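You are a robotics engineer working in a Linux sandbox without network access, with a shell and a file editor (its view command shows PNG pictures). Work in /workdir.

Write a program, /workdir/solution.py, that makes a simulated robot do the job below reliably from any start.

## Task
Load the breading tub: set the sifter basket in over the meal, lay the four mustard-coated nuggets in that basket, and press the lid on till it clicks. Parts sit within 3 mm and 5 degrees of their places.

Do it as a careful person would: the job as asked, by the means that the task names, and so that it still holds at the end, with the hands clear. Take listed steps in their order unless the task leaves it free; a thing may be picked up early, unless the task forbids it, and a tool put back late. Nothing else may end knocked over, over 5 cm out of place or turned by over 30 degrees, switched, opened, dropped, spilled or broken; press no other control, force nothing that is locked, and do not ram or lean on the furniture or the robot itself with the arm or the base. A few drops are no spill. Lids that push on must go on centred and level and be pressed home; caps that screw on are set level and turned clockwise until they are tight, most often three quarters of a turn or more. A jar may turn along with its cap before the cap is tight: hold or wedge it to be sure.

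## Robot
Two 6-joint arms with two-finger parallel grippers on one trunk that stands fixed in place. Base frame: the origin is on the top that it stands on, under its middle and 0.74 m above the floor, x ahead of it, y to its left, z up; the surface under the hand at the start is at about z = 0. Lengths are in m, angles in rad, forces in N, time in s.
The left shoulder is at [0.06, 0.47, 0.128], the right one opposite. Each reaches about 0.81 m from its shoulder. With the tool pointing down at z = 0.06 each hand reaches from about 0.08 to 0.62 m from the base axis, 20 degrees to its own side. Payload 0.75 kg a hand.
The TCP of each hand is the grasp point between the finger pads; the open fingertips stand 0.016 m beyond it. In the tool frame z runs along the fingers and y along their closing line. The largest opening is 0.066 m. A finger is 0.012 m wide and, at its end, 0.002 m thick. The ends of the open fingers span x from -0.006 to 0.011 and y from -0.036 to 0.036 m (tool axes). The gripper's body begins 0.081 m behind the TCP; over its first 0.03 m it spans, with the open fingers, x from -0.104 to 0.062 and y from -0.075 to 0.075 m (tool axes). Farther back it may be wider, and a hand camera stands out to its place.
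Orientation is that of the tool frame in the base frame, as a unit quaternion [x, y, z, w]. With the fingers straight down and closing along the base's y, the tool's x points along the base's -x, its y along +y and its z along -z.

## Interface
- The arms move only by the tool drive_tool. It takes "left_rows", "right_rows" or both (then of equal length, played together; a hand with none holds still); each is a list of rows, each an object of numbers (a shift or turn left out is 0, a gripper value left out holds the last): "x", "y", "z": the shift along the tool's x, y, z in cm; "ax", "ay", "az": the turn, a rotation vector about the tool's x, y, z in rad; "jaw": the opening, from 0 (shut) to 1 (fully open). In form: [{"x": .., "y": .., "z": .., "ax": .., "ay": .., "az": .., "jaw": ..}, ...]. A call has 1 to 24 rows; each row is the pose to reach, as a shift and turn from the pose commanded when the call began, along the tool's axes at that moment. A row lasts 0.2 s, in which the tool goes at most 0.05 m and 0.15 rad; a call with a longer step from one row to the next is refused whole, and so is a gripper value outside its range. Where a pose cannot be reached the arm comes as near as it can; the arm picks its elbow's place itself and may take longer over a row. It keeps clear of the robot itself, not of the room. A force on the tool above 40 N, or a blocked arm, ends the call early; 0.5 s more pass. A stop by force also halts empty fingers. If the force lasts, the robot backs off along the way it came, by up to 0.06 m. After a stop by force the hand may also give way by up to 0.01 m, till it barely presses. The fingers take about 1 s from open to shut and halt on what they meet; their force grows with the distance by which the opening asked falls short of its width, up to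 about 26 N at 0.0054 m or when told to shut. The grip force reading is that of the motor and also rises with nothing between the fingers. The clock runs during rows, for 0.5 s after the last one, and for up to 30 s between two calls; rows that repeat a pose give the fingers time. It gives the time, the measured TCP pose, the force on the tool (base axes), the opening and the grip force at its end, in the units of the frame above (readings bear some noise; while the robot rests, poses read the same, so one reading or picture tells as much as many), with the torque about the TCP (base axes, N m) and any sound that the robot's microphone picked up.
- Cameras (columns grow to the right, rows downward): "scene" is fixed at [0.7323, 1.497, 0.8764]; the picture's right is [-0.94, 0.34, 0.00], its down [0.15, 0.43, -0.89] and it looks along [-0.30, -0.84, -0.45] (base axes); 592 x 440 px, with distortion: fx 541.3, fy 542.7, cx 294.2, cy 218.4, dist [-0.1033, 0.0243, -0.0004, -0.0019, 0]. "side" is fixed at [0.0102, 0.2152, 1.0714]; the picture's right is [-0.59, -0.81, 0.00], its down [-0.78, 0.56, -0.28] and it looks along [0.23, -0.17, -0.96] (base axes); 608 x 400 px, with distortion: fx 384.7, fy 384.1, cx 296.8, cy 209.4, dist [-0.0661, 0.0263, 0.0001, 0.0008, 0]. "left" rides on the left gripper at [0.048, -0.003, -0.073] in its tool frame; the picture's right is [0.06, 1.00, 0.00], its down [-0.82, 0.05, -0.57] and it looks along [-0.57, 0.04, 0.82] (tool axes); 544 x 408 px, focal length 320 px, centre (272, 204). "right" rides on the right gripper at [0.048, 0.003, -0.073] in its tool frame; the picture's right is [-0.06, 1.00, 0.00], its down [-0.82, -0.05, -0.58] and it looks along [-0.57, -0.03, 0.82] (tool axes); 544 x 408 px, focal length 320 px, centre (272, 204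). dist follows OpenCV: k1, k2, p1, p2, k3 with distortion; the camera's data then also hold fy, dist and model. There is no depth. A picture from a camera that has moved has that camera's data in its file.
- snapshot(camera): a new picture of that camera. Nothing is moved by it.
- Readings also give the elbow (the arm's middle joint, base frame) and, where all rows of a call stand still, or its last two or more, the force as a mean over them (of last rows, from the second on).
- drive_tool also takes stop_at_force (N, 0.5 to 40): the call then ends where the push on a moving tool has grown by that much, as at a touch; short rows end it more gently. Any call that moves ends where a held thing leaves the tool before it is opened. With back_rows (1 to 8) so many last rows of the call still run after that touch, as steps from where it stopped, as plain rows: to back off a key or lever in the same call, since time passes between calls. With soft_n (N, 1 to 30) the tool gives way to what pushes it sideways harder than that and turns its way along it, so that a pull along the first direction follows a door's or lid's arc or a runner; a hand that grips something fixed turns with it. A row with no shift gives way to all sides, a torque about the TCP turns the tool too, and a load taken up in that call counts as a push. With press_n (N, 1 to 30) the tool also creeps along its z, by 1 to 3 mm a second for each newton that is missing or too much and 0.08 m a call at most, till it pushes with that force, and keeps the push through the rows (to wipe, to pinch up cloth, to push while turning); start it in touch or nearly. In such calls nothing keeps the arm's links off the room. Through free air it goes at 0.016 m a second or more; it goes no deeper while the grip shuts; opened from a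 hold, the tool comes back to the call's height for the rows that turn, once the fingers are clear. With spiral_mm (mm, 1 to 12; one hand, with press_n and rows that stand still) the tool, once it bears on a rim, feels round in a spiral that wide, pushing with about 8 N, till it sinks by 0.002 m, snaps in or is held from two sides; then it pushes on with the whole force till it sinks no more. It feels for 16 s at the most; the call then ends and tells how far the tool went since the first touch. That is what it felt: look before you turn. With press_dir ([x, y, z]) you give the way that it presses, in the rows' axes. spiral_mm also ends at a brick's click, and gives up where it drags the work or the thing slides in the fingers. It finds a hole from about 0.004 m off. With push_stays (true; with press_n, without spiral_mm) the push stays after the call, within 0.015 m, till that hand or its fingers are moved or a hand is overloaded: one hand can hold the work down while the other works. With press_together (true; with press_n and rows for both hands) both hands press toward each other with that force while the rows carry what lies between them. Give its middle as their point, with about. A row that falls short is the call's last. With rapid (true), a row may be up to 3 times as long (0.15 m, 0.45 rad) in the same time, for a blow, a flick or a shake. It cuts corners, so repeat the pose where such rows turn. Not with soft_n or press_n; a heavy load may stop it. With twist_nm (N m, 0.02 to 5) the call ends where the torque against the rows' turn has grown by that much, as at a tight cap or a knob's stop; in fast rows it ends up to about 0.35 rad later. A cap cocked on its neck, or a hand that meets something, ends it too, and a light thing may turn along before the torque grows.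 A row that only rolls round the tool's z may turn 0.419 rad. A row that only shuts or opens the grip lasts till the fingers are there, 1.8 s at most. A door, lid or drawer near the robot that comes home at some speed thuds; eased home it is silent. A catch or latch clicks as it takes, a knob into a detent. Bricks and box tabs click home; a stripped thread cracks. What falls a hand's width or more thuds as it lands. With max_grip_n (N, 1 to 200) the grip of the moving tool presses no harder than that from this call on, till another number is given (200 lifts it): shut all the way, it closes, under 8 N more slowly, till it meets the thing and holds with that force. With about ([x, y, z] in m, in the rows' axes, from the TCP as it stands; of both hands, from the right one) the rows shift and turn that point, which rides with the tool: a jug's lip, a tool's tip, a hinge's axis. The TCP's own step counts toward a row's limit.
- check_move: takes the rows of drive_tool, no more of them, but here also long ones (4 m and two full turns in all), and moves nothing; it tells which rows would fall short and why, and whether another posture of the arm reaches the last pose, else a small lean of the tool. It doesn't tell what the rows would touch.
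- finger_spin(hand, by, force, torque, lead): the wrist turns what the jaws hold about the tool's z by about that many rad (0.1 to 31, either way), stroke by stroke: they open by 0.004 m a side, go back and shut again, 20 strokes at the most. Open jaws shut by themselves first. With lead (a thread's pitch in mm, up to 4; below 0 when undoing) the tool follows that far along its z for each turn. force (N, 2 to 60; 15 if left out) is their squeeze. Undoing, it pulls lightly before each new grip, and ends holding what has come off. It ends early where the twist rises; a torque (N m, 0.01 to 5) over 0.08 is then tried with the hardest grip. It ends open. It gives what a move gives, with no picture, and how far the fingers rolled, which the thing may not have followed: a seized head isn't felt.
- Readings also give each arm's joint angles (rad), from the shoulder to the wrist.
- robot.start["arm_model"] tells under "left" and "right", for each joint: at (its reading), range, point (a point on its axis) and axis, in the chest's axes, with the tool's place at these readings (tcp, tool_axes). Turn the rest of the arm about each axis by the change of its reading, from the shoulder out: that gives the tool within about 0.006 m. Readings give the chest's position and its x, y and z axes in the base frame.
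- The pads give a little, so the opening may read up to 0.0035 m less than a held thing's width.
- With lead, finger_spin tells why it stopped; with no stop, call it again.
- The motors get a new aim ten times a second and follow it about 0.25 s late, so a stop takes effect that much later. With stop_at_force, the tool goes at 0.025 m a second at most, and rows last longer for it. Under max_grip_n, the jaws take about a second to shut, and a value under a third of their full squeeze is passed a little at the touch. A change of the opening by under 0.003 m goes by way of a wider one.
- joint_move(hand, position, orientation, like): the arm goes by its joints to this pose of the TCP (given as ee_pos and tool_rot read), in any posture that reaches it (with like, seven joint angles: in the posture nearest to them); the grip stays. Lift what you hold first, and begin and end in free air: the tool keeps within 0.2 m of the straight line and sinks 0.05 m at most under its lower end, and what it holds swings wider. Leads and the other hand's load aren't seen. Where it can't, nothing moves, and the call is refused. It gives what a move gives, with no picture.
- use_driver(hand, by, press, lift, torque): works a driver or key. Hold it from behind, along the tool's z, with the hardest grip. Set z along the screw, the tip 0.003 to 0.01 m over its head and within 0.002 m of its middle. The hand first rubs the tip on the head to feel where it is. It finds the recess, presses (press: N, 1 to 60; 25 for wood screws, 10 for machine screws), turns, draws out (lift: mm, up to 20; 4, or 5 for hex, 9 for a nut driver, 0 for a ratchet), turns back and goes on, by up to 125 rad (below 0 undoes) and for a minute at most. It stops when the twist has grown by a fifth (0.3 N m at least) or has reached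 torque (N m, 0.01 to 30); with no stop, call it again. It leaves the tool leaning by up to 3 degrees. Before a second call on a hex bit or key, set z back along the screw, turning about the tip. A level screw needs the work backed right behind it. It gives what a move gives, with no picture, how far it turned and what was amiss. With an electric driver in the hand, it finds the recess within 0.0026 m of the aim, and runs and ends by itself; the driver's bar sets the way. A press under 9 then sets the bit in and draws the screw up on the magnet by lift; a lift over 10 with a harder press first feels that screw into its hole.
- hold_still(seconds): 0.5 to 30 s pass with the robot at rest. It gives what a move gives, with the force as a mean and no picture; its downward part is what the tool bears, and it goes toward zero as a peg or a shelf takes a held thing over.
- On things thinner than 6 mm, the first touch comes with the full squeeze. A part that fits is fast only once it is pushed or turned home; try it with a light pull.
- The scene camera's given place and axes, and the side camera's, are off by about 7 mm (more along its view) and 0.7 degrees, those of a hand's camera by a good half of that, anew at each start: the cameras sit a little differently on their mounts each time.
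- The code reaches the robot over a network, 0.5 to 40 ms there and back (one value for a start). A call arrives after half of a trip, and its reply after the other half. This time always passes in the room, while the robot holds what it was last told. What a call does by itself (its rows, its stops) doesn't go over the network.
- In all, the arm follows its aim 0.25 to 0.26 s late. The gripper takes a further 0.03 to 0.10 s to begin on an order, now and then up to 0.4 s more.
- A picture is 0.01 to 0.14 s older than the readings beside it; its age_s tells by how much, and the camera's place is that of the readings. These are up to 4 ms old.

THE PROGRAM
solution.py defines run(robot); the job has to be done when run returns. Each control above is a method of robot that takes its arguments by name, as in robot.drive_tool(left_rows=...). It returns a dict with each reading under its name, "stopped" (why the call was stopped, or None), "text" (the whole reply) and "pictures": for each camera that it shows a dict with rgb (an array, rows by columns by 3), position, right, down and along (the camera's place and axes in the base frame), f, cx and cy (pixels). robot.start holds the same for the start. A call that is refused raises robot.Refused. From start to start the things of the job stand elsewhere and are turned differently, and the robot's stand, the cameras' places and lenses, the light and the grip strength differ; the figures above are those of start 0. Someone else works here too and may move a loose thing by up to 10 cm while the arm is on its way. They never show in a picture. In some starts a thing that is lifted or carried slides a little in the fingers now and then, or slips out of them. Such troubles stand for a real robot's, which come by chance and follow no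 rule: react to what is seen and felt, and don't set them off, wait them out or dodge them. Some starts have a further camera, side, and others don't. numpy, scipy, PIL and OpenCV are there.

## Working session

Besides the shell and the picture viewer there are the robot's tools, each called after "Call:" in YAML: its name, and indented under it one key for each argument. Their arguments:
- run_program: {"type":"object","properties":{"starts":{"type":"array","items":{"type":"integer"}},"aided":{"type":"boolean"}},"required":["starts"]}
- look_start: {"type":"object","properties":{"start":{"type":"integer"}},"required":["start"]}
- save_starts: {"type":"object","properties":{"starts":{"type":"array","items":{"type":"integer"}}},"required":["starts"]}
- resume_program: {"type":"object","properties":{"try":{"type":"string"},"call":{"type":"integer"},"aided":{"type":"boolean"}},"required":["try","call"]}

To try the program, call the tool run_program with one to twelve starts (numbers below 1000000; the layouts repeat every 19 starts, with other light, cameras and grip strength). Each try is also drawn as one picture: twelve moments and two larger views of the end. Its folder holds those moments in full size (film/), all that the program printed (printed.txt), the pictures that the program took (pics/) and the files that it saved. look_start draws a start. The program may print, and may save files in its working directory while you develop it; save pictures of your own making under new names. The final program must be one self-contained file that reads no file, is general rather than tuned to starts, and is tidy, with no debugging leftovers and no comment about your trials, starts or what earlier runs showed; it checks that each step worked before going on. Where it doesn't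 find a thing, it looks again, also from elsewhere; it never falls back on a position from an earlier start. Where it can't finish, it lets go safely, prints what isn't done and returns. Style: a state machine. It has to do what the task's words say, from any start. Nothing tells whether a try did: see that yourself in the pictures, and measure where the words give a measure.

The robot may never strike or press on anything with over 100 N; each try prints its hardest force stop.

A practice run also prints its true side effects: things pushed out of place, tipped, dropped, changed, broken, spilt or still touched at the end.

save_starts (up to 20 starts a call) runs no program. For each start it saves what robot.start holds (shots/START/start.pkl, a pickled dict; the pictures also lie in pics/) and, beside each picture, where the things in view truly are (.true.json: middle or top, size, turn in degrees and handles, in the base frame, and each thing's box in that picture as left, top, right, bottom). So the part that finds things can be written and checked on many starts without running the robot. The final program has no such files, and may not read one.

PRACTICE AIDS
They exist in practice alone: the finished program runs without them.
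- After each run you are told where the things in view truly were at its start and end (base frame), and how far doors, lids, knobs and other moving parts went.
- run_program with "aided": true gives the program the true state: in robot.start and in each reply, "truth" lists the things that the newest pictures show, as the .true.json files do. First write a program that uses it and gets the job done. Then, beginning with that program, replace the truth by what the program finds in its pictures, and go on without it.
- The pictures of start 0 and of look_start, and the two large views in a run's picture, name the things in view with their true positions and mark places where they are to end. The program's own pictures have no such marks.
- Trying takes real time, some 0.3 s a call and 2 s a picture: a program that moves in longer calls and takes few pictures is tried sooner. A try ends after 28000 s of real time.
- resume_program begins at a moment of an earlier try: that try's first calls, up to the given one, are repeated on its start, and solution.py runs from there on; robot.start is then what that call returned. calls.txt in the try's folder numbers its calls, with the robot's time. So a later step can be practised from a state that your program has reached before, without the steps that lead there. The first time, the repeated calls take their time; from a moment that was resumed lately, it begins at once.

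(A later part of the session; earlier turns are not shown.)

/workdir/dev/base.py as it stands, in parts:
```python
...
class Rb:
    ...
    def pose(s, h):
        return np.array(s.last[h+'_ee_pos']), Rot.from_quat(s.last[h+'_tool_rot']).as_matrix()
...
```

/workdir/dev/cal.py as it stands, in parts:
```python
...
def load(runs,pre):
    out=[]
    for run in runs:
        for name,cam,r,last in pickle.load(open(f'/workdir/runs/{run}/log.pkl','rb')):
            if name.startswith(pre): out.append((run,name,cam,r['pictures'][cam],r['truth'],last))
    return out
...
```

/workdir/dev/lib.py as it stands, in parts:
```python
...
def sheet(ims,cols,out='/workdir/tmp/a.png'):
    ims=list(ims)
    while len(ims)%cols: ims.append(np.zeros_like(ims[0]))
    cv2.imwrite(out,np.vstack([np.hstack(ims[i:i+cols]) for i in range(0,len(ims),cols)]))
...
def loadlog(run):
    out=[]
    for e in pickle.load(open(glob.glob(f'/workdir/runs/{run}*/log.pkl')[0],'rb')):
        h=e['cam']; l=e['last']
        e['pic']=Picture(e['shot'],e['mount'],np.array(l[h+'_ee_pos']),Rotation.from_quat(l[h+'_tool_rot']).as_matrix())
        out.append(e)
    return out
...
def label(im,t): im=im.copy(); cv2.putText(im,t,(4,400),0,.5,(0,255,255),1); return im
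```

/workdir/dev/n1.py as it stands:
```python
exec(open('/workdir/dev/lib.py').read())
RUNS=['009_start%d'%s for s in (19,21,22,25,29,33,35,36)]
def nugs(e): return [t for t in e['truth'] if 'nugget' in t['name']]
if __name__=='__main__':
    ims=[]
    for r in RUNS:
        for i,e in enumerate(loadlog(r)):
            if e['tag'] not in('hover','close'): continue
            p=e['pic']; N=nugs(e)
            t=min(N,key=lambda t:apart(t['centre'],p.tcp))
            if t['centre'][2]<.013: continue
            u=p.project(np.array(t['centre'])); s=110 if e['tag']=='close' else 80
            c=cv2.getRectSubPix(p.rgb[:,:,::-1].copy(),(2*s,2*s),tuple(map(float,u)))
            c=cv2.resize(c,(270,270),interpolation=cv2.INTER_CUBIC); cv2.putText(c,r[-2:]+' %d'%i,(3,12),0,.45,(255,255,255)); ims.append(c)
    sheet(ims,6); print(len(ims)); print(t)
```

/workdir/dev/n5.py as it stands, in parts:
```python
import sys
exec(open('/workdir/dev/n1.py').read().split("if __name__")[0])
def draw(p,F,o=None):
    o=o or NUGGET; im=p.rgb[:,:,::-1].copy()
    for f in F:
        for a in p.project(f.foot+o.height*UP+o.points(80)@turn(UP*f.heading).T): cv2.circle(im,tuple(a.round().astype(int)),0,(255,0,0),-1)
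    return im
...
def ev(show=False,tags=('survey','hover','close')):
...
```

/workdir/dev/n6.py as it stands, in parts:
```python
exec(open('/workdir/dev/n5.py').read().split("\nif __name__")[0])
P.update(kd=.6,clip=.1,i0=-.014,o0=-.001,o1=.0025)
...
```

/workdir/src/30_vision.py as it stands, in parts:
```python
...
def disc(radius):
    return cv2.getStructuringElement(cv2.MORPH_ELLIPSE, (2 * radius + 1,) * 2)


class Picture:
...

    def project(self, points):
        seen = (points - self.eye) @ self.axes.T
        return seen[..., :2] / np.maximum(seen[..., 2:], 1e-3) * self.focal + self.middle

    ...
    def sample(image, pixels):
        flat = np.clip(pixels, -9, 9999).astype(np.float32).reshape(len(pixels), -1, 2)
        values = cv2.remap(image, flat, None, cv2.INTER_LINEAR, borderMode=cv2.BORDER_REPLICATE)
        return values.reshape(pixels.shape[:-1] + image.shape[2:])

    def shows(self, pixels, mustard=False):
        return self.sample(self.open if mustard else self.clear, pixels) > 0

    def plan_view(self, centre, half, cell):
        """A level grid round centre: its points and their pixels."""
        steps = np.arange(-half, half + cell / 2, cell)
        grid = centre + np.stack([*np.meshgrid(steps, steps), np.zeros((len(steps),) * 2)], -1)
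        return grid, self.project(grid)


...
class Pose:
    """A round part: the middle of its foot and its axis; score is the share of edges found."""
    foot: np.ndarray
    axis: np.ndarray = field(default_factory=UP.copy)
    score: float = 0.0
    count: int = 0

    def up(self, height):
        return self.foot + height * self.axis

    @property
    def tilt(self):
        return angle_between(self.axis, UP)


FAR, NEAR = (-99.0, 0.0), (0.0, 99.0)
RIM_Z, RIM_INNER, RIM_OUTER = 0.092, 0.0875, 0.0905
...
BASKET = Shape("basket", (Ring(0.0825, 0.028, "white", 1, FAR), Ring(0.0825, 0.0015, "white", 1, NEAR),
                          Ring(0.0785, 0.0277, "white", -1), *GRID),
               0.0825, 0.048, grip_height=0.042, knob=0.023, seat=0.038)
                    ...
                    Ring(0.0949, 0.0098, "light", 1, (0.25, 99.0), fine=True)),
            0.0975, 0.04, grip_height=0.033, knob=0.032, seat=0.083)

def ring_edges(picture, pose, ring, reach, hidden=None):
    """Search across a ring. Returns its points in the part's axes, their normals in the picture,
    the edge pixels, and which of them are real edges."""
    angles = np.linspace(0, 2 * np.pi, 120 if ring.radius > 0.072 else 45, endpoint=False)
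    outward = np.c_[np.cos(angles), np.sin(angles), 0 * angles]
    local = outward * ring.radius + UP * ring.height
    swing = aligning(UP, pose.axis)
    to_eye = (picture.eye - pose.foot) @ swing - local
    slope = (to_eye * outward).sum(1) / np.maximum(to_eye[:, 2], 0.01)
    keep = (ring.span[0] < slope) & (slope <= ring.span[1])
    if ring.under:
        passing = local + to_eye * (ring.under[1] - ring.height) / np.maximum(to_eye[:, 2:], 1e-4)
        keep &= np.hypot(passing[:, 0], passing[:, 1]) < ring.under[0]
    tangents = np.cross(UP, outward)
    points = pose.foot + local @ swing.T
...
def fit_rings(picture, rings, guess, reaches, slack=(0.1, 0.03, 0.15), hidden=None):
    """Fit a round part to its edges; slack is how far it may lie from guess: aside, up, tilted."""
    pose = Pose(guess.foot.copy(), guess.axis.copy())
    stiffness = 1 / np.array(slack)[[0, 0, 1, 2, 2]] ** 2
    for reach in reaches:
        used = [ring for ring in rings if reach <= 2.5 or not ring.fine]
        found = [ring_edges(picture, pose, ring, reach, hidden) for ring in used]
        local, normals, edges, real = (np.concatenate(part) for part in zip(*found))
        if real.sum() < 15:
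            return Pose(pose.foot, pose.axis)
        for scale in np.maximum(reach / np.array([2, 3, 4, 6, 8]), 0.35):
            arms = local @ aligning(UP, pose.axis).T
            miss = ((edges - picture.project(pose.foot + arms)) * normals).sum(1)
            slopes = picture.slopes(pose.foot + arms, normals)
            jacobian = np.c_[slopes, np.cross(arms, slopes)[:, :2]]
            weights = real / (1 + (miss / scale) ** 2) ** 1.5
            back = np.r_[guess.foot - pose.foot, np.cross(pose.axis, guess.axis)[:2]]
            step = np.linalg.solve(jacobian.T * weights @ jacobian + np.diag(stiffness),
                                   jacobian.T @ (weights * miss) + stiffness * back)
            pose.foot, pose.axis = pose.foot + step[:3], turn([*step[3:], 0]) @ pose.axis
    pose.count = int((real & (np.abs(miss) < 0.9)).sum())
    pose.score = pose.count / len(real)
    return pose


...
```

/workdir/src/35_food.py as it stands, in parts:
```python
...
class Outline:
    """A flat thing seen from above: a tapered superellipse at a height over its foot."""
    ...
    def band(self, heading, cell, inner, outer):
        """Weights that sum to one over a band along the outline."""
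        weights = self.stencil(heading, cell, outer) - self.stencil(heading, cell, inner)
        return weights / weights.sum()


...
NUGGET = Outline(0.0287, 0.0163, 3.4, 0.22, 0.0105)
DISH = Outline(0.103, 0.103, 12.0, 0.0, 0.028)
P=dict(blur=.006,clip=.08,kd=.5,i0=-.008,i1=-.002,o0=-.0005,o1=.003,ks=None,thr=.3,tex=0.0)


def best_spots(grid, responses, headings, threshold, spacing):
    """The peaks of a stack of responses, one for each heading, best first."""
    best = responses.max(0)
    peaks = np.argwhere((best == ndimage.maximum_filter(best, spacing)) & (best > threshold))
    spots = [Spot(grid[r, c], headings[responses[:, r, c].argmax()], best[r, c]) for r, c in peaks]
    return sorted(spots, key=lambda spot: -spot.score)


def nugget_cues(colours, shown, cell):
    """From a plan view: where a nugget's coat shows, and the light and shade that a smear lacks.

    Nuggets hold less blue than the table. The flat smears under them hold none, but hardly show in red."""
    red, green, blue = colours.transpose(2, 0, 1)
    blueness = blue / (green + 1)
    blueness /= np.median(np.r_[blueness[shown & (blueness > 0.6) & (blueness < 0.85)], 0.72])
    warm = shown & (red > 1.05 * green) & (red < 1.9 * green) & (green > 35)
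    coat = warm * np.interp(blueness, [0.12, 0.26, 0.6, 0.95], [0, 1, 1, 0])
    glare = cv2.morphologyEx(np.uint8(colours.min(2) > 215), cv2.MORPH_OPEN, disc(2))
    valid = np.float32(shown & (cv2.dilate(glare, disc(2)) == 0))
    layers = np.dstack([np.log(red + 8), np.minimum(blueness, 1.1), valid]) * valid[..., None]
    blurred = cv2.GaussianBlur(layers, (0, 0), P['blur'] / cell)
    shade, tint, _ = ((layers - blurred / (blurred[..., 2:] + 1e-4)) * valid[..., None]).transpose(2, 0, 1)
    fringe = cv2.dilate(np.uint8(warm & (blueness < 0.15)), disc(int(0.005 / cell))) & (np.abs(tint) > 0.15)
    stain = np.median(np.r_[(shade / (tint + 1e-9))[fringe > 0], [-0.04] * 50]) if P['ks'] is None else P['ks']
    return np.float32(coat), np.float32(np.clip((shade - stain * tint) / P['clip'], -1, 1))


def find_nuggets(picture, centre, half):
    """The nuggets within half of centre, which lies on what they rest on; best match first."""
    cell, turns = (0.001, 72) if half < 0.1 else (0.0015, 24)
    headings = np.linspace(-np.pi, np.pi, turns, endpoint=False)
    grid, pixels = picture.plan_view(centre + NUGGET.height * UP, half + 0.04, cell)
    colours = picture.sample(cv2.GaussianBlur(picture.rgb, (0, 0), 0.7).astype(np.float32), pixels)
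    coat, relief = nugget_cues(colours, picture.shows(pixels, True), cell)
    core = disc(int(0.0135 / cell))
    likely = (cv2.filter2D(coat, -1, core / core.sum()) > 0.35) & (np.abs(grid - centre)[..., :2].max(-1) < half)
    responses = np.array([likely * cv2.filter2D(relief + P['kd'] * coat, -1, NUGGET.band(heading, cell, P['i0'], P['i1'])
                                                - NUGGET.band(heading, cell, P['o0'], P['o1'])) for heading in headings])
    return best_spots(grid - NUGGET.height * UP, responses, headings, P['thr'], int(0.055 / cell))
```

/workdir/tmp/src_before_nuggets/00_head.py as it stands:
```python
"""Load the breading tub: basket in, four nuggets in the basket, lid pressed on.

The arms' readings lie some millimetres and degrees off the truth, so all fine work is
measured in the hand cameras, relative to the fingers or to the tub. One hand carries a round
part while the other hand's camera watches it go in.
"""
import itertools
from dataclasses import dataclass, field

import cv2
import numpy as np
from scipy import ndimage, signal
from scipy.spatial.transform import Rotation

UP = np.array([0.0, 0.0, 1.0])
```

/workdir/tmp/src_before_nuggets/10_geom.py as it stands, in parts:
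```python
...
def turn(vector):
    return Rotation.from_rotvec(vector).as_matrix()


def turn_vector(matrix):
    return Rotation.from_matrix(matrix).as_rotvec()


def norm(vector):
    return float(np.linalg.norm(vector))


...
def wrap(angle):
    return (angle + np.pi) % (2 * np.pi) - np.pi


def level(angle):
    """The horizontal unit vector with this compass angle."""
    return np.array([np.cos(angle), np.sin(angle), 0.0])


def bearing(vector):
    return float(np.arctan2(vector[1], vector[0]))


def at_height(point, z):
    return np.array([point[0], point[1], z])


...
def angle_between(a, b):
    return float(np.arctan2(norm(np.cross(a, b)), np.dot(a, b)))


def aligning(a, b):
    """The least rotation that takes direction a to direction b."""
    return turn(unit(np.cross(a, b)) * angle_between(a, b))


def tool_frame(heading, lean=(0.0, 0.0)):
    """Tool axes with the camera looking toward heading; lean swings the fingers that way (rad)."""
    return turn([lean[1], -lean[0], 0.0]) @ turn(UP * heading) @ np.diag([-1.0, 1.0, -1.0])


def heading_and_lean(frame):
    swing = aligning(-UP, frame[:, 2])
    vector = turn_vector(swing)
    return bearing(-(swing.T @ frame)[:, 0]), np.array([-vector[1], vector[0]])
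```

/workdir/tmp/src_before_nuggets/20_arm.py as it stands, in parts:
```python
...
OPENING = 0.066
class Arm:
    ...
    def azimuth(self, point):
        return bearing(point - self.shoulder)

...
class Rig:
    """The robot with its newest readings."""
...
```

View /workdir/tmp/a.png

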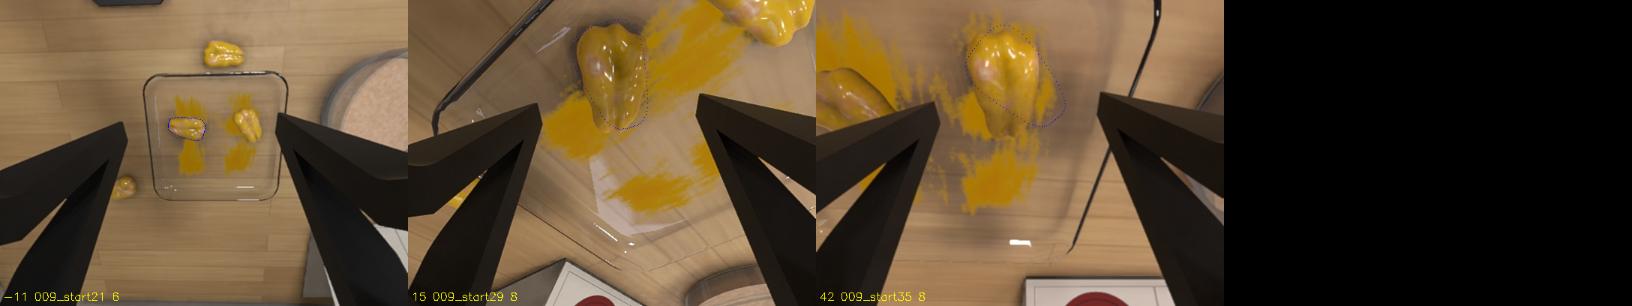

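```bash
cd /workdir && cat > dev/d1.py <<'E'
exec(open('/workdir/dev/n5.py').read().split("\nif __name__")[0])
ims=[]
for r in RUNS:
    L=loadlog(r)
    for i in (6,7):
        e=L[i]; p=e['pic']; d=[t for t in e['truth'] if 'dish' in t['name']]
        if not d: continue
        d=d[0]; grid,px=p.plan_view(at_height(d['centre'],.028),.14,.0007); 
        c=p.sample(p.rgb,px)*p.shows(px,True)[...,None]
        im=c[:,:,::-1].copy()
        for h in (-.105,.105):
            k=int((h+.14)/.0007); im[k,::8]=(255,0,0); im[::8,k]=(255,0,0)
        cv2.putText(im,r[-2:]+' %d yaw %d'%(i,d['yaw']),(3,12),0,.45,(255,255,255)); ims.append(im)
print(d); sheet(ims[:12],4)
E
python dev/d1.py
```

```text
{'name': 'square glass dish', 'centre': [0.353, -0.366, 0.014], 'size': [0.21, 0.21, 0.028], 'yaw': -91.0, 'tilt': 0, 'foot_top_z': [0.0, 0.028]}
```

View /workdir/tmp/a.png

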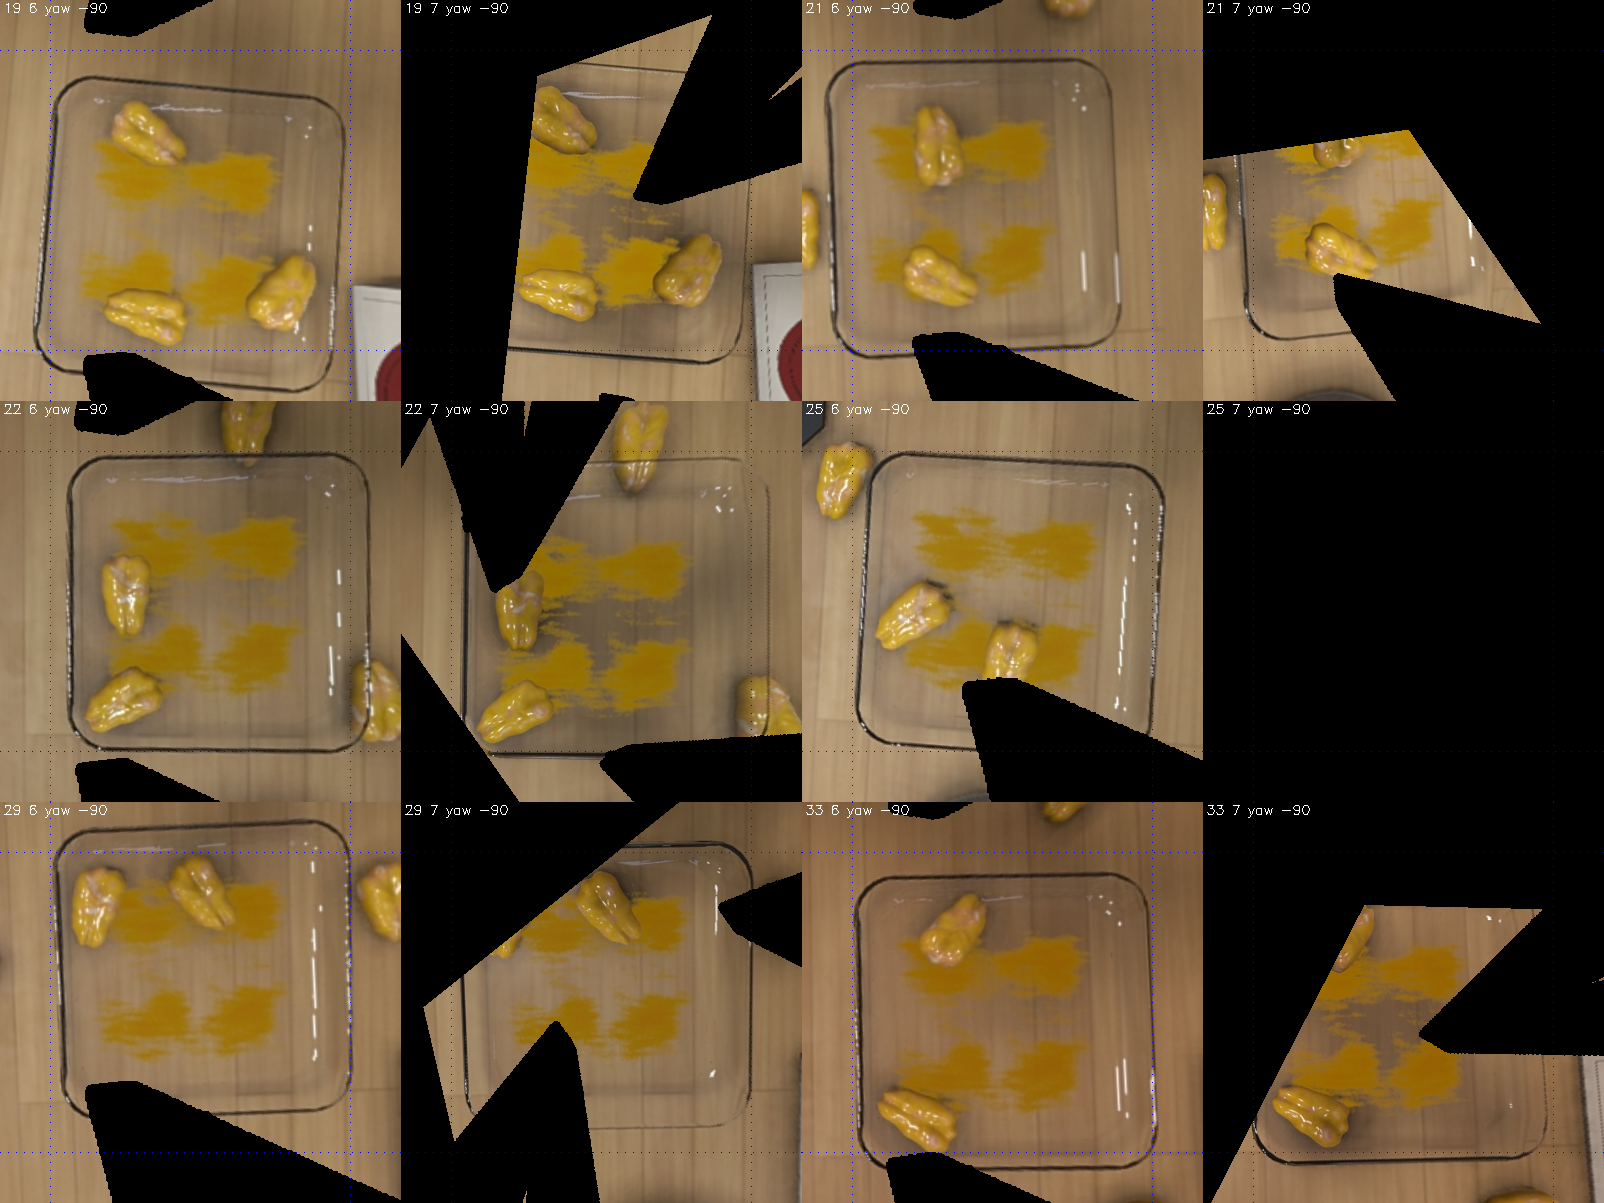

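```bash
cd /workdir && python - <<'E'
s=open('src/35_food.py').read()
s=s.replace("P=dict(blur=.006,clip=.08,kd=.5,i0=-.008,i1=-.002,o0=-.0005,o1=.003,ks=None,thr=.3,tex=0.0)\n","")
s=s.replace("P['blur'] / cell","0.006 / cell").replace(" if P['ks'] is None else P['ks']","").replace("/ P['clip']","/ 0.1")
a=s.index('def find_nuggets')
s=s[:a]+'''def find_nuggets(picture, centre, half, heading=None):
    """The nuggets within half of centre, which lies on what they rest on; best match first."""
    cell, turns = (0.001, 72) if half < 0.1 else (0.0015, 24)
    headings = np.linspace(-np.pi, np.pi, turns, endpoint=False)
    if heading is not None:
        headings = heading + np.linspace(-0.12, 0.12, 5)
    grid, pixels = picture.plan_view(centre + NUGGET.height * UP, half + 0.04, cell)
    colours = picture.sample(cv2.GaussianBlur(picture.rgb, (0, 0), 0.7).astype(np.float32), pixels)
    coat, relief = nugget_cues(colours, picture.shows(pixels, True), cell)
    core = disc(int(0.0135 / cell))
    likely = (cv2.filter2D(coat, -1, core / core.sum()) > 0.35) & (np.abs(grid - centre)[..., :2].max(-1) < half)
    kernels = [NUGGET.band(turned, cell, -0.014, -0.002) - NUGGET.band(turned, cell, -0.001, 0.0025)
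               for turned in headings]
    responses = np.array([likely * cv2.filter2D(relief + 0.6 * coat, -1, kernel) for kernel in kernels])
    return best_spots(grid - NUGGET.height * UP, responses, headings, 0.55, int(0.055 / cell))


def find_dish(picture, centre, half, heading=None):
    """The glass dish within half of centre, by the thin dark line of its rim, or None."""
    cell = 0.001 if half < 0.1 else 0.002
    headings = np.arange(-0.78, 0.78, 0.03) if heading is None else heading + np.arange(-0.12, 0.13, 0.015)
    grid, pixels = picture.plan_view(at_height(centre, DISH.height), half + 0.125, cell)
    shade = picture.sample(cv2.GaussianBlur(np.log(picture.rgb[..., 0] + np.float32(8)), (0, 0), 0.6), pixels)
    line = np.minimum(cv2.morphologyEx(shade, cv2.MORPH_BLACKHAT, disc(int(0.004 / cell))) / 0.2, 1)
    line *= ndimage.binary_erosion(picture.shows(pixels), iterations=2)
    offset = np.linalg.norm((grid - centre)[..., :2], axis=-1) / half
    kernels = [2 * DISH.band(turned, cell, -0.002, 0.002) - 2 * DISH.band(turned, cell, -0.007, 0.007)
               for turned in headings]
    responses = np.array([cv2.filter2D(line, -1, kernel) * (offset < 1) * (1 - 0.2 * offset) for kernel in kernels])
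    spots = best_spots(grid - DISH.height * UP, responses, headings, 0.0, 9)
    return spots[0] if spots else None
'''
s=s.replace("DISH = Outline(0.103, 0.103, 12.0, 0.0, 0.028)","DISH = Outline(0.1025, 0.1025, 10.0, 0.0, 0.028)")
open('src/35_food.py','w').write(s)
E
cat > dev/d2.py <<'E'
exec(open('/workdir/dev/n5.py').read().split("\nif __name__")[0])
ims=[]; t0=time.time()
for r in RUNS:
    L=loadlog(r); out=[]
    for i,e in enumerate(L):
        if i<2 or i in (3,4) : continue
        p=e['pic']; d=[t for t in e['truth'] if 'dish' in t['name']]
        if e['tag']=='survey': f=find_dish(p,np.array([.33,-.3,0]),.25)
        elif d: f=find_dish(p,np.array(d[0]['centre']),.03,np.radians(d[0]['yaw']+90))
        else: continue
        out.append('%d%s %.2f %s'%(i,e['tag'][0],f.score,((f.foot-d[0]['centre'])[:2]*1000).astype(int) if d else 'none'))
        if r[-2:] in('21','22') and i>5: ims.append(label(draw(p,[f],DISH),'%.2f'%f.score))
    print(r[-2:],' | '.join(out))
print(time.time()-t0); sheet([cv2.resize(b,None,fx=.75,fy=.75) for b in ims[:16]],4)
E
sed -i 's/o.points(80)/o.points(80 if o is NUGGET else 400)/' dev/n5.py; python dev/d2.py
```

```text
19 2s 0.28 [18 10] | 5s 0.42 [-7 12] | 6s 0.56 [-5 24] | 7h 0.26 [0 5] | 8c 0.22 [-2  2] | 9h 0.36 [-4 14] | 10c 0.26 [-5 11] | 11h 0.35 [-2  1] | 12c 0.30 [0 0] | 13h 0.33 [-5  9] | 14c 0.11 [-5  5]
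21 2s 0.20 [-27 -11] | 5s 0.24 [-27  10] | 6s 0.39 [-13   6] | 7h 0.20 [-9 -8] | 8c 0.12 [ -5 -17] | 9h 0.33 [ 6 18] | 10c 0.25 [ 9 12] | 11h 0.30 [-21   0] | 12c 0.16 [-8 -6] | 13h 0.17 [-6  9] | 14c 0.07 [ 0 11]
22 2s 0.22 [ 4 18] | 5s 0.57 [18  2] | 6s 0.75 [14  2] | 7h 0.26 [8 4] | 8c 0.05 [13  3] | 9h 0.30 [7 3] | 10c 0.17 [4 3] | 11h 0.24 [ 3 -3] | 12c 0.20 [0 0] | 13h 0.39 [4 0] | 14c 0.24 [1 0]Traceback (most recent call last):
  File "/workdir/dev/d2.py", line 11, in <module>
    out.append('%d%s %.2f %s'%(i,e['tag'][0],f.score,((f.foot-d[0]['centre'])[:2]*1000).astype(int) if d else 'none'))
                                             ^^^^^^^
AttributeError: 'NoneType' object has no attribute 'score'
```

View /workdir/tmp/a.png

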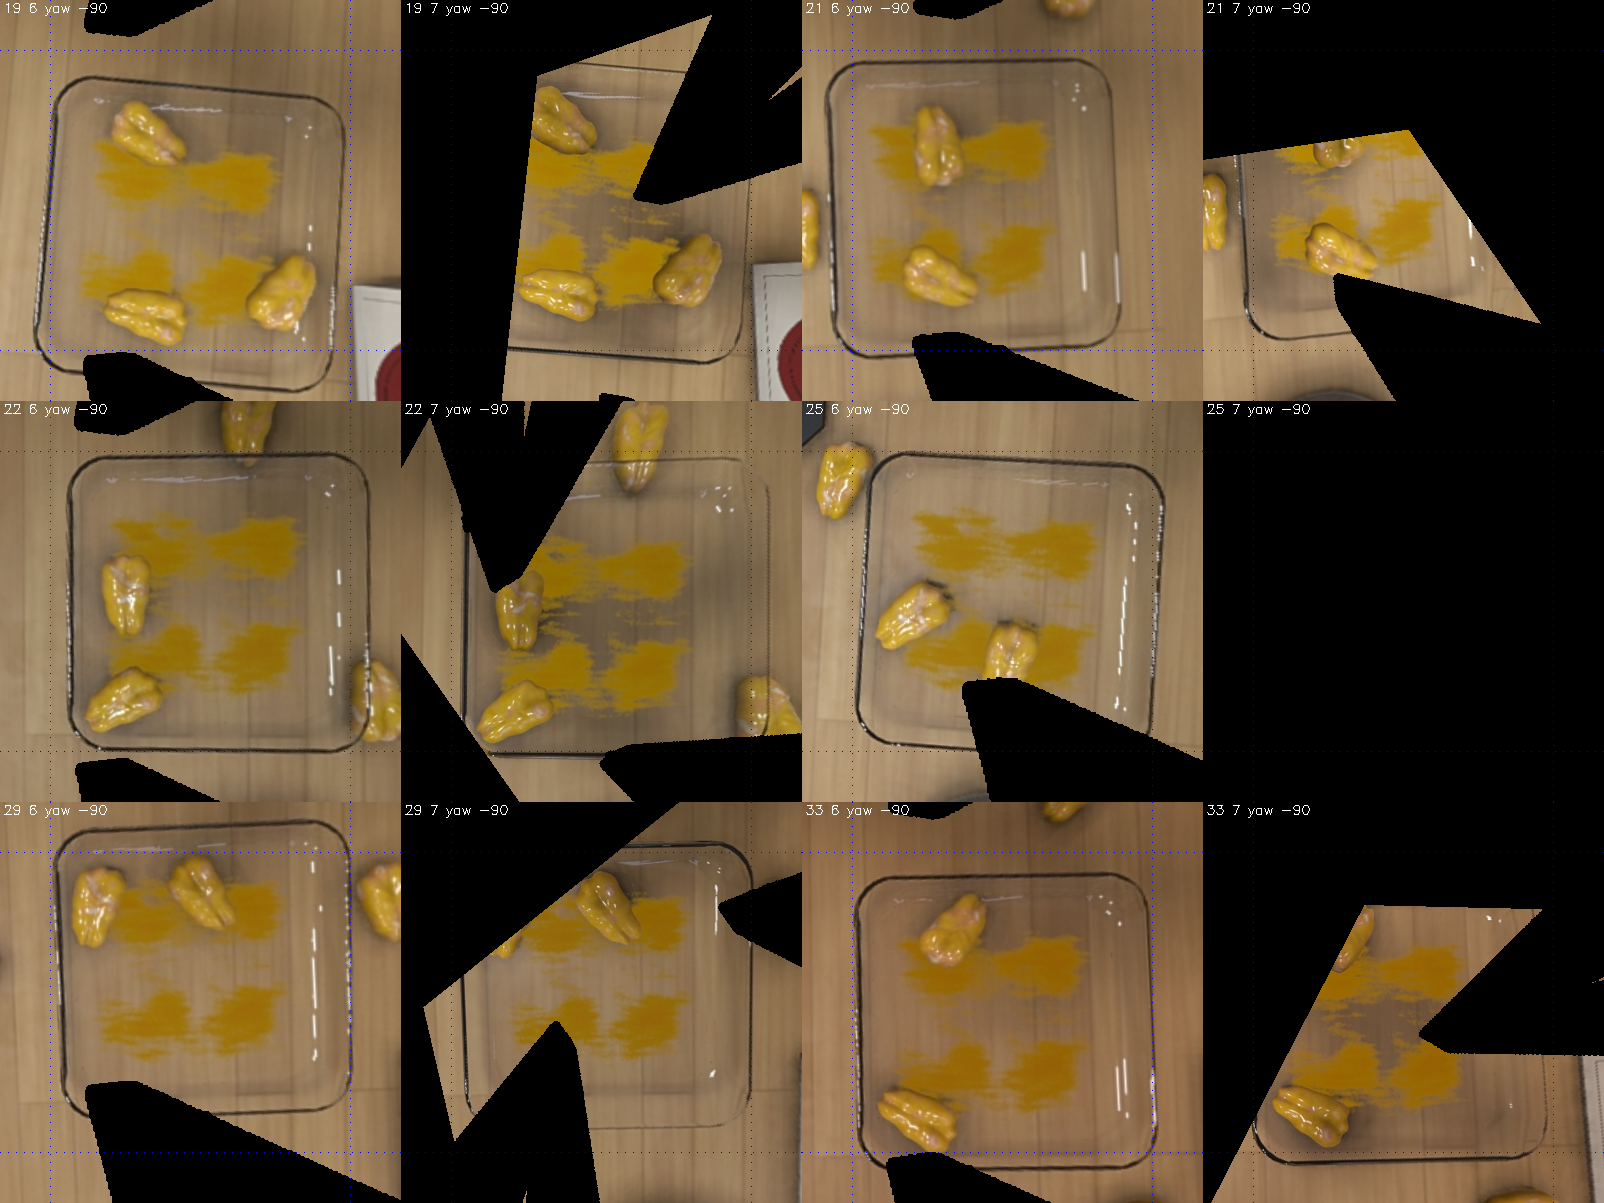

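```bash
cd /workdir && python - <<'E'
s=open('src/30_vision.py').read()
s=s.replace('''    def project(self, points):''','''    def seen_from(self, origin, frame):
        """The same picture, placed in other axes."""
        picture = copy.copy(self)
        picture.eye, picture.axes = (self.eye - origin) @ frame, self.axes @ frame
        return picture

    def project(self, points):''')
s=s.replace("seat=0.083","seat=0.085")
s=s.replace('''    @property
    def tilt(self):''','''    @property
    def frame(self):
        return aligning(UP, self.axis)

    @property
    def tilt(self):''')
s=s.replace("swing = aligning(UP, pose.axis)","swing = pose.frame").replace("@ aligning(UP, pose.axis).T","@ pose.frame.T")
open('src/30_vision.py','w').write(s)
s=open('src/00_head.py').read()
s=s.replace("import itertools\n","import copy\nimport itertools\n")
open('src/00_head.py','w').write(s)
s=open('src/35_food.py').read()
s=s.replace('''def nugget_cues(colours, shown, cell):
    """From a plan view: where a nugget's coat shows, and the light and shade that a smear lacks.

    Nuggets hold less blue than the table. The flat smears under them hold none, but hardly show in red."""''','''def nugget_cues(colours, shown, cell):
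    """From a plan view: where mustard coat shows, and a map in which nuggets stand out.

    Nuggets hold less blue than the table. The flat smears in the dish hold none, but they hardly
    show in red, so among them the nuggets are told by their light and shade."""''')
s=s.replace('''    fringe = cv2.dilate(np.uint8(warm & (blueness < 0.15)), disc(int(0.005 / cell))) & (np.abs(tint) > 0.15)
    stain = np.median(np.r_[(shade / (tint + 1e-9))[fringe > 0], [-0.04] * 50])
    return np.float32(coat), np.float32(np.clip((shade - stain * tint) / 0.1, -1, 1))
''','''    smear = cv2.morphologyEx(np.uint8(warm & (blueness < 0.2)), cv2.MORPH_OPEN, disc(int(0.0035 / cell)))
    to_smear = cv2.distanceTransform(1 - smear, cv2.DIST_L2, 3) * cell
    fringe = (to_smear < 0.005) & (np.abs(tint) > 0.15)
    stain = np.median(np.r_[shade[fringe] / tint[fringe], [-0.04] * 50])
    relief = np.clip((shade - stain * tint) / 0.1, -1, 1)
    smeared = np.interp(to_smear, [0.05, 0.07], [1, 0])
    return np.float32(coat), np.float32(smeared * relief + (1.4 - 0.8 * smeared) * coat)
''')
s=s.replace("coat, relief = nugget_cues","coat, cue = nugget_cues").replace("cv2.filter2D(relief + 0.6 * coat, -1, kernel)","cv2.filter2D(cue, -1, kernel)")
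a=s.index('def find_dish')
s=s[:a]+'''def find_dish(picture, centre, half, focus):
    """The glass dish within half of centre, by the dark line of its rim, fitted best near focus."""
    cell, headings = 0.0015, np.arange(-0.78, 0.78, 0.025)
    grid, pixels = picture.plan_view(at_height(centre, DISH.height), half + 0.125, cell)
    shade = picture.sample(cv2.GaussianBlur(np.log(picture.rgb[..., 0] + np.float32(8)), (0, 0), 0.6), pixels)
    line = np.minimum(cv2.morphologyEx(shade, cv2.MORPH_BLACKHAT, disc(3)) / 0.2, 1)
    line *= ndimage.binary_erosion(picture.shows(pixels), iterations=2)
    line *= np.interp(np.linalg.norm((grid - focus)[..., :2], axis=-1), [0.06, 0.12], [2.5, 1])
    kernels = [2 * DISH.band(turned, cell, -0.0025, 0.0025) - 2 * DISH.band(turned, cell, -0.008, 0.008)
               for turned in headings]
    responses = np.array([cv2.filter2D(line, -1, kernel) for kernel in kernels])
    spots = best_spots(grid - DISH.height * UP, responses, headings, 0.2, 9)
    return spots[0] if spots else None
'''
open('src/35_food.py','w').write(s)
E
cat > src/40_plan.py <<'E'


# ---------------------------------------------------------------- room for the hand

PAD_X, TIP_Z = 0.0027, 0.0165         # the middle of the pads and their ends, in the tool's axes
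CAMERA = np.array([0.048, 0.0, -0.073])
BODY = np.array([[x, y, -0.075] for x in (-0.036, 0.036) for y in (-0.08, -0.04, 0.0, 0.04, 0.08)]
                + [[x, y, z] for x, z in ((0.068, -0.075), (-0.07, -0.075), (-0.11, -0.075), (-0.136, -0.11),
                                          (-0.136, -0.16), (-0.04, -0.2), (0.04, -0.2)) for y in (-0.03, 0.03)])
BASKET_FLOOR, BASKET_INNER, POST = 0.004, 0.0785, 0.0115


def hand_points(opening):
    """Points on the outside of the hand, in the tool's axes; the first ten are its fingertips."""
    return np.array([[PAD_X + across * (0.005 + 0.21 * rise),
                      side * (opening / 2 + outer * min(0.002 + 0.36 * rise, 0.026)), TIP_Z - rise]
                     for rise in (0, 0.006, 0.012, 0.018, 0.024, 0.032, 0.04, 0.05, 0.065, 0.08)
                     for side in (1, -1) for across, outer in ((1, 0), (1, 1), (0, 1), (-1, 1), (-1, 0))]
                    + BODY.tolist())


def radius_from(points, centre):
    return np.hypot(points[..., 0] - centre[0], points[..., 1] - centre[1])


def off_cylinder(points, centre, radius, top):
    return np.maximum(radius_from(points, centre) - radius, points[..., 2] - top)


def off_box(points, spot, half_length, half_width, corner):
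    """How far points lie outside a rounded rectangle, seen from above."""
    beyond = np.abs((points - spot.foot) @ turn(UP * spot.heading))[..., :2] - [half_length, half_width] + corner
    return np.linalg.norm(np.maximum(beyond, 0), axis=-1) + np.minimum(beyond.max(-1), 0) - corner


def off_nugget(points, nugget):
    return np.maximum(off_box(points, nugget, 0.029, 0.017, 0.012), points[..., 2] - nugget.foot[2] - 0.021)


def beyond_rim(points, dish):
    return off_box(points, dish, DISH.half_length, DISH.half_width, 0.024)


def off_dish(points, dish):
    """Distance from the dish's flared wall, for points that come down from above."""
    beyond, below = beyond_rim(points, dish), DISH.height - points[..., 2]
    return np.maximum.reduce([beyond - 0.002, -beyond - 0.003 - 0.45 * below, -below])


def off_robot(points, arm):
    return np.minimum(off_cylinder(points, arm.shoulder, 0.108, 0.09), off_cylinder(points, np.zeros(3), 0.06, 2.0))


def off_far_side(points, target):
    """The far side of the table isn't mapped, so the hand keeps from reaching low past its target."""
    return np.maximum(max(0.45, target[0] + 0.04) + 0.6 * points[..., 2] - points[..., 0], points[..., 2] - 0.21)


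def tightness(clearance, wanted):
    return (np.maximum(wanted - clearance, 0) / 0.003) ** 2


@dataclass
class Reach:
    """A planned pose of a hand."""
    cost: float
    position: np.ndarray
    frame: np.ndarray
    opening: float
    clearance: float

    def back(self, distance):
        return self.position - distance * self.frame[:, 2]


def nugget_grasps(arm, nugget, room):
    """Ways to take a nugget across or end to end, cheapest first; room gives the clearance of points."""
    ways = []
    across = itertools.product((0, 2), (0, 0.2, -0.2, 0.4, -0.4), (0.066, 0.056, 0.048, 0.042))
    for quarter, twist, opening in [*across, (1, 0, 0.066), (3, 0, 0.066)]:
        heading = nugget.heading + quarter * np.pi / 2 + twist
        play = (opening - (0.056 if quarter % 2 else 0.03 + 0.012 * abs(twist))) / 2
        slides = np.array([0.0] if quarter % 2 else [-0.003, -0.01, 0.004])
        hand = hand_points(opening) - [PAD_X, 0, 0]
        for pitch, roll in itertools.product(np.arange(-4, 5) * 0.17, (0, 0.12, -0.12)):
            frame = tool_frame(heading, (pitch * level(heading) + roll * level(heading + np.pi / 2))[:2])
            points = hand @ frame.T
            lift = (0.004 - NUGGET.height - points[:10, 2].min()) / frame[2, 2]
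            middles = nugget.foot + NUGGET.height * UP + np.outer(slides, level(nugget.heading)) + lift * frame[:, 2]
            for slide, middle, clearance in zip(slides, middles, room(middles[:, None] + points).min(1)):
                cost = (tightness(clearance, 0.009) + tightness(play, 0.011) / 2 + (pitch / 0.4) ** 2
                        + (roll / 0.11) ** 2 + (twist / 0.25) ** 2 + ((slide + 0.003) / 0.008) ** 2
                        + (wrap(heading - arm.azimuth(middle)) / 2.2) ** 2 + 2 * (quarter % 2)
                        + 10 * (OPENING - opening))
                ways.append(Reach(cost, middle - PAD_X * frame[:, 0], frame, opening, clearance))
    return sorted(ways, key=lambda way: way.cost)


def free_quarters(nuggets, first):
    """Bearings of the basket's empty quarters; the nuggets in it set how the quarters lie."""
    taken = np.array([bearing(nugget.foot) for nugget in nuggets])
    quarters = (np.angle(np.exp(4j * taken).sum()) / 4 if nuggets else first) + np.arange(4) * np.pi / 2
    gaps = np.array([np.abs(wrap(taken - quarter)).min(initial=np.pi) for quarter in quarters])
    return quarters[gaps >= min(0.7, gaps.max())]


def nugget_places(arm, held, nuggets, quarters, headings, wall):
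    """Ways to lay the held nugget in the basket, cheapest first, from the middle of the basket's foot.

    held is the nugget's middle and axes in the tool's axes; wall is the middle of the tub's foot."""
    middle, axes = held
    body = np.r_[NUGGET.points(20), NUGGET.points(10, -0.007) - NUGGET.height * UP] @ axes.T
    opening = min(arm.width + 0.01, OPENING)
    points = np.r_[body, hand_points(opening) - middle]
    outward = arm.azimuth(arm.rig.tub.foot)
    spots = [(quarter, offset, level(quarter + offset) * radius) for quarter in quarters
             for offset in (0, 0.15, -0.15) for radius in np.arange(0.041, 0.053, 0.0015)]
    quarter, offset, middles = map(np.array, zip(*spots))
    ways = []
    for heading, upright, lean in itertools.product(headings, (0, 0.6), (0, 0.12, 0.24, 0.36, 0.5)):
        frame = turn(UP * heading) @ axes.T
        frame = turn(upright * turn_vector(aligning(frame[:, 2], -UP))) @ frame
        frame = turn(-lean * level(outward + np.pi / 2)) @ frame
        turned = points @ frame.T
        middles[:, 2] = BASKET_FLOOR + 0.002 - turned[:40, 2].min()
        cloud = middles[:, None] + turned
        radii, heights = radius_from(cloud, np.zeros(3)), cloud[..., 2]
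        room = [off_cylinder(cloud, np.zeros(3), POST, BASKET.height), np.maximum(BASKET_INNER - radii, heights - 0.028),
                np.maximum(RIM_INNER - radius_from(cloud, wall), heights - wall[2] - RIM_Z)]
        clearance = np.min(room + [off_nugget(cloud, nugget) + 0.002 for nugget in nuggets], axis=(0, 2))
        stray = np.abs(wrap(np.arctan2(cloud[:, :20, 1], cloud[:, :20, 0]) - quarter[:, None])).max(1)
        costs = (tightness(clearance, 0.009) + (offset / 0.15) ** 2 + (np.maximum(stray - 0.7, 0) / 0.1) ** 2
                 + (angle_between(frame @ axes[:, 2], UP) / 0.22) ** 2
                 + (wrap(heading_and_lean(frame)[0] - outward) / 2.2) ** 2)
        ways += [Reach(costs[i], middles[i] - frame @ middle, frame, opening, clearance[i])
                 for i in np.argsort(costs)[:40]]
    return sorted(ways, key=lambda way: way.cost)
E
cat > dev/p1.py <<'E'
exec(open('/workdir/dev/n0.py').read().split("\nif __name__")[0])
class R_: pass
d=pickle.load(open('/workdir/shots/0/start.pkl','rb')); rb=R_(); rb.start=d; rig=Rig(rb); rig.reply=dict(d)
R=rig.right
for w,axes,name in ((.031,tool_frame(0).T,'cross'),(.056,tool_frame(np.pi/2).T,'length')):
  rig.reply['right_width']=w; rig.tub=Pose(np.array([.3,-.05,0])); t0=time.time()
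  for h in np.radians(np.arange(0,181,15)):
    W=nugget_places(R,(np.array([PAD_X,0,.01]),axes),[],[0.],[h],np.array([0,0,-.038]))
    b=max(W[:40],key=lambda w:w.clearance); w=W[0]
    print(name,'%.0f'%np.degrees(h),'cost %.1f clear %.1f'%(w.cost,w.clearance*1000),(w.position+w.frame@[PAD_X,0,.01])*1000,'best clear %.1f'%(b.clearance*1000))
  print(time.time()-t0)
E
python dev/p1.py; python - <<'E'
exec(open('/workdir/dev/n5.py').read().split("\nif __name__")[0])
print(ev(True))
E
```

```text
cross 0 cost 2.7 clear 4.3 [45.5  0.  16.5] best clear 4.7
cross 15 cost 2.6 clear 4.3 [45.5  0.  16.5] best clear 4.9
cross 30 cost 2.1 clear 4.8 [45.5  0.  16.5] best clear 6.3
cross 45 cost 1.0 clear 6.0 [44.   0.  16.5] best clear 6.0
cross 60 cost 4.3 clear 3.5 [45.   6.8 16.5] best clear 3.5
cross 75 cost 7.4 clear 2.2 [48.  -7.2 19. ] best clear 2.2
cross 90 cost 6.2 clear 1.8 [48.5  0.  19. ] best clear 1.8
cross 105 cost 7.5 clear 1.5 [51.5  0.  21. ] best clear 3.9
cross 120 cost 2.9 clear 5.5 [43.5 -6.6 18.5] best clear 7.5
cross 135 cost 1.2 clear 7.1 [42.5  0.  18. ] best clear 7.6
cross 150 cost 2.2 clear 5.1 [44.   0.  16.5] best clear 5.5
cross 165 cost 3.2 clear 4.3 [44.   0.  16.5] best clear 5.4
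cross 180 cost 3.5 clear 4.2 [45.5  0.  16.5] best clear 4.4
0.36885881423950195
length 0 cost 29.6 clear -6.7 [46.5  7.  18.5] best clear -6.2
length 15 cost 14.7 clear 0.4 [46.5 -7.  25.2] best clear 0.4
length 30 cost 7.9 clear 5.7 [45.  -6.8 27.4] best clear 5.7
length 45 cost 4.5 clear 4.1 [41.   0.  21.3] best clear 7.9
length 60 cost 2.4 clear 6.7 [42.5  0.  21.4] best clear 8.4
length 75 cost 1.3 clear 7.5 [44.  0. 19.] best clear 10.9
length 90 cost 1.0 clear 8.9 [42.5  0.  16.5] best clear 10.3
length 105 cost 2.1 clear 6.0 [42.5  0.  16.5] best clear 7.0
length 120 cost 7.1 clear 2.4 [41.   0.  18.5] best clear 5.4
length 135 cost 12.7 clear -0.2 [41.   0.  19.4] best clear 2.4
length 150 cost 19.4 clear -1.5 [42.   6.4 17.7] best clear -1.1
length 165 cost 23.8 clear -4.0 [42.   6.4 16.5] best clear -4.0
length 180 cost 30.3 clear -6.7 [46.5  7.  18. ] best clear -6.7
0.3718879222869873
| sur n23 miss0 true [73 73 83] false [] flips 4 h>10:6 rms 13.6 | hov n31 miss0 true [77 81 82] false [] flips 0 h>10:0 rms 3.8 | clo n30 miss0 true [61 67 76] false [] flips 0 h>10:2 rms 9.2 
```

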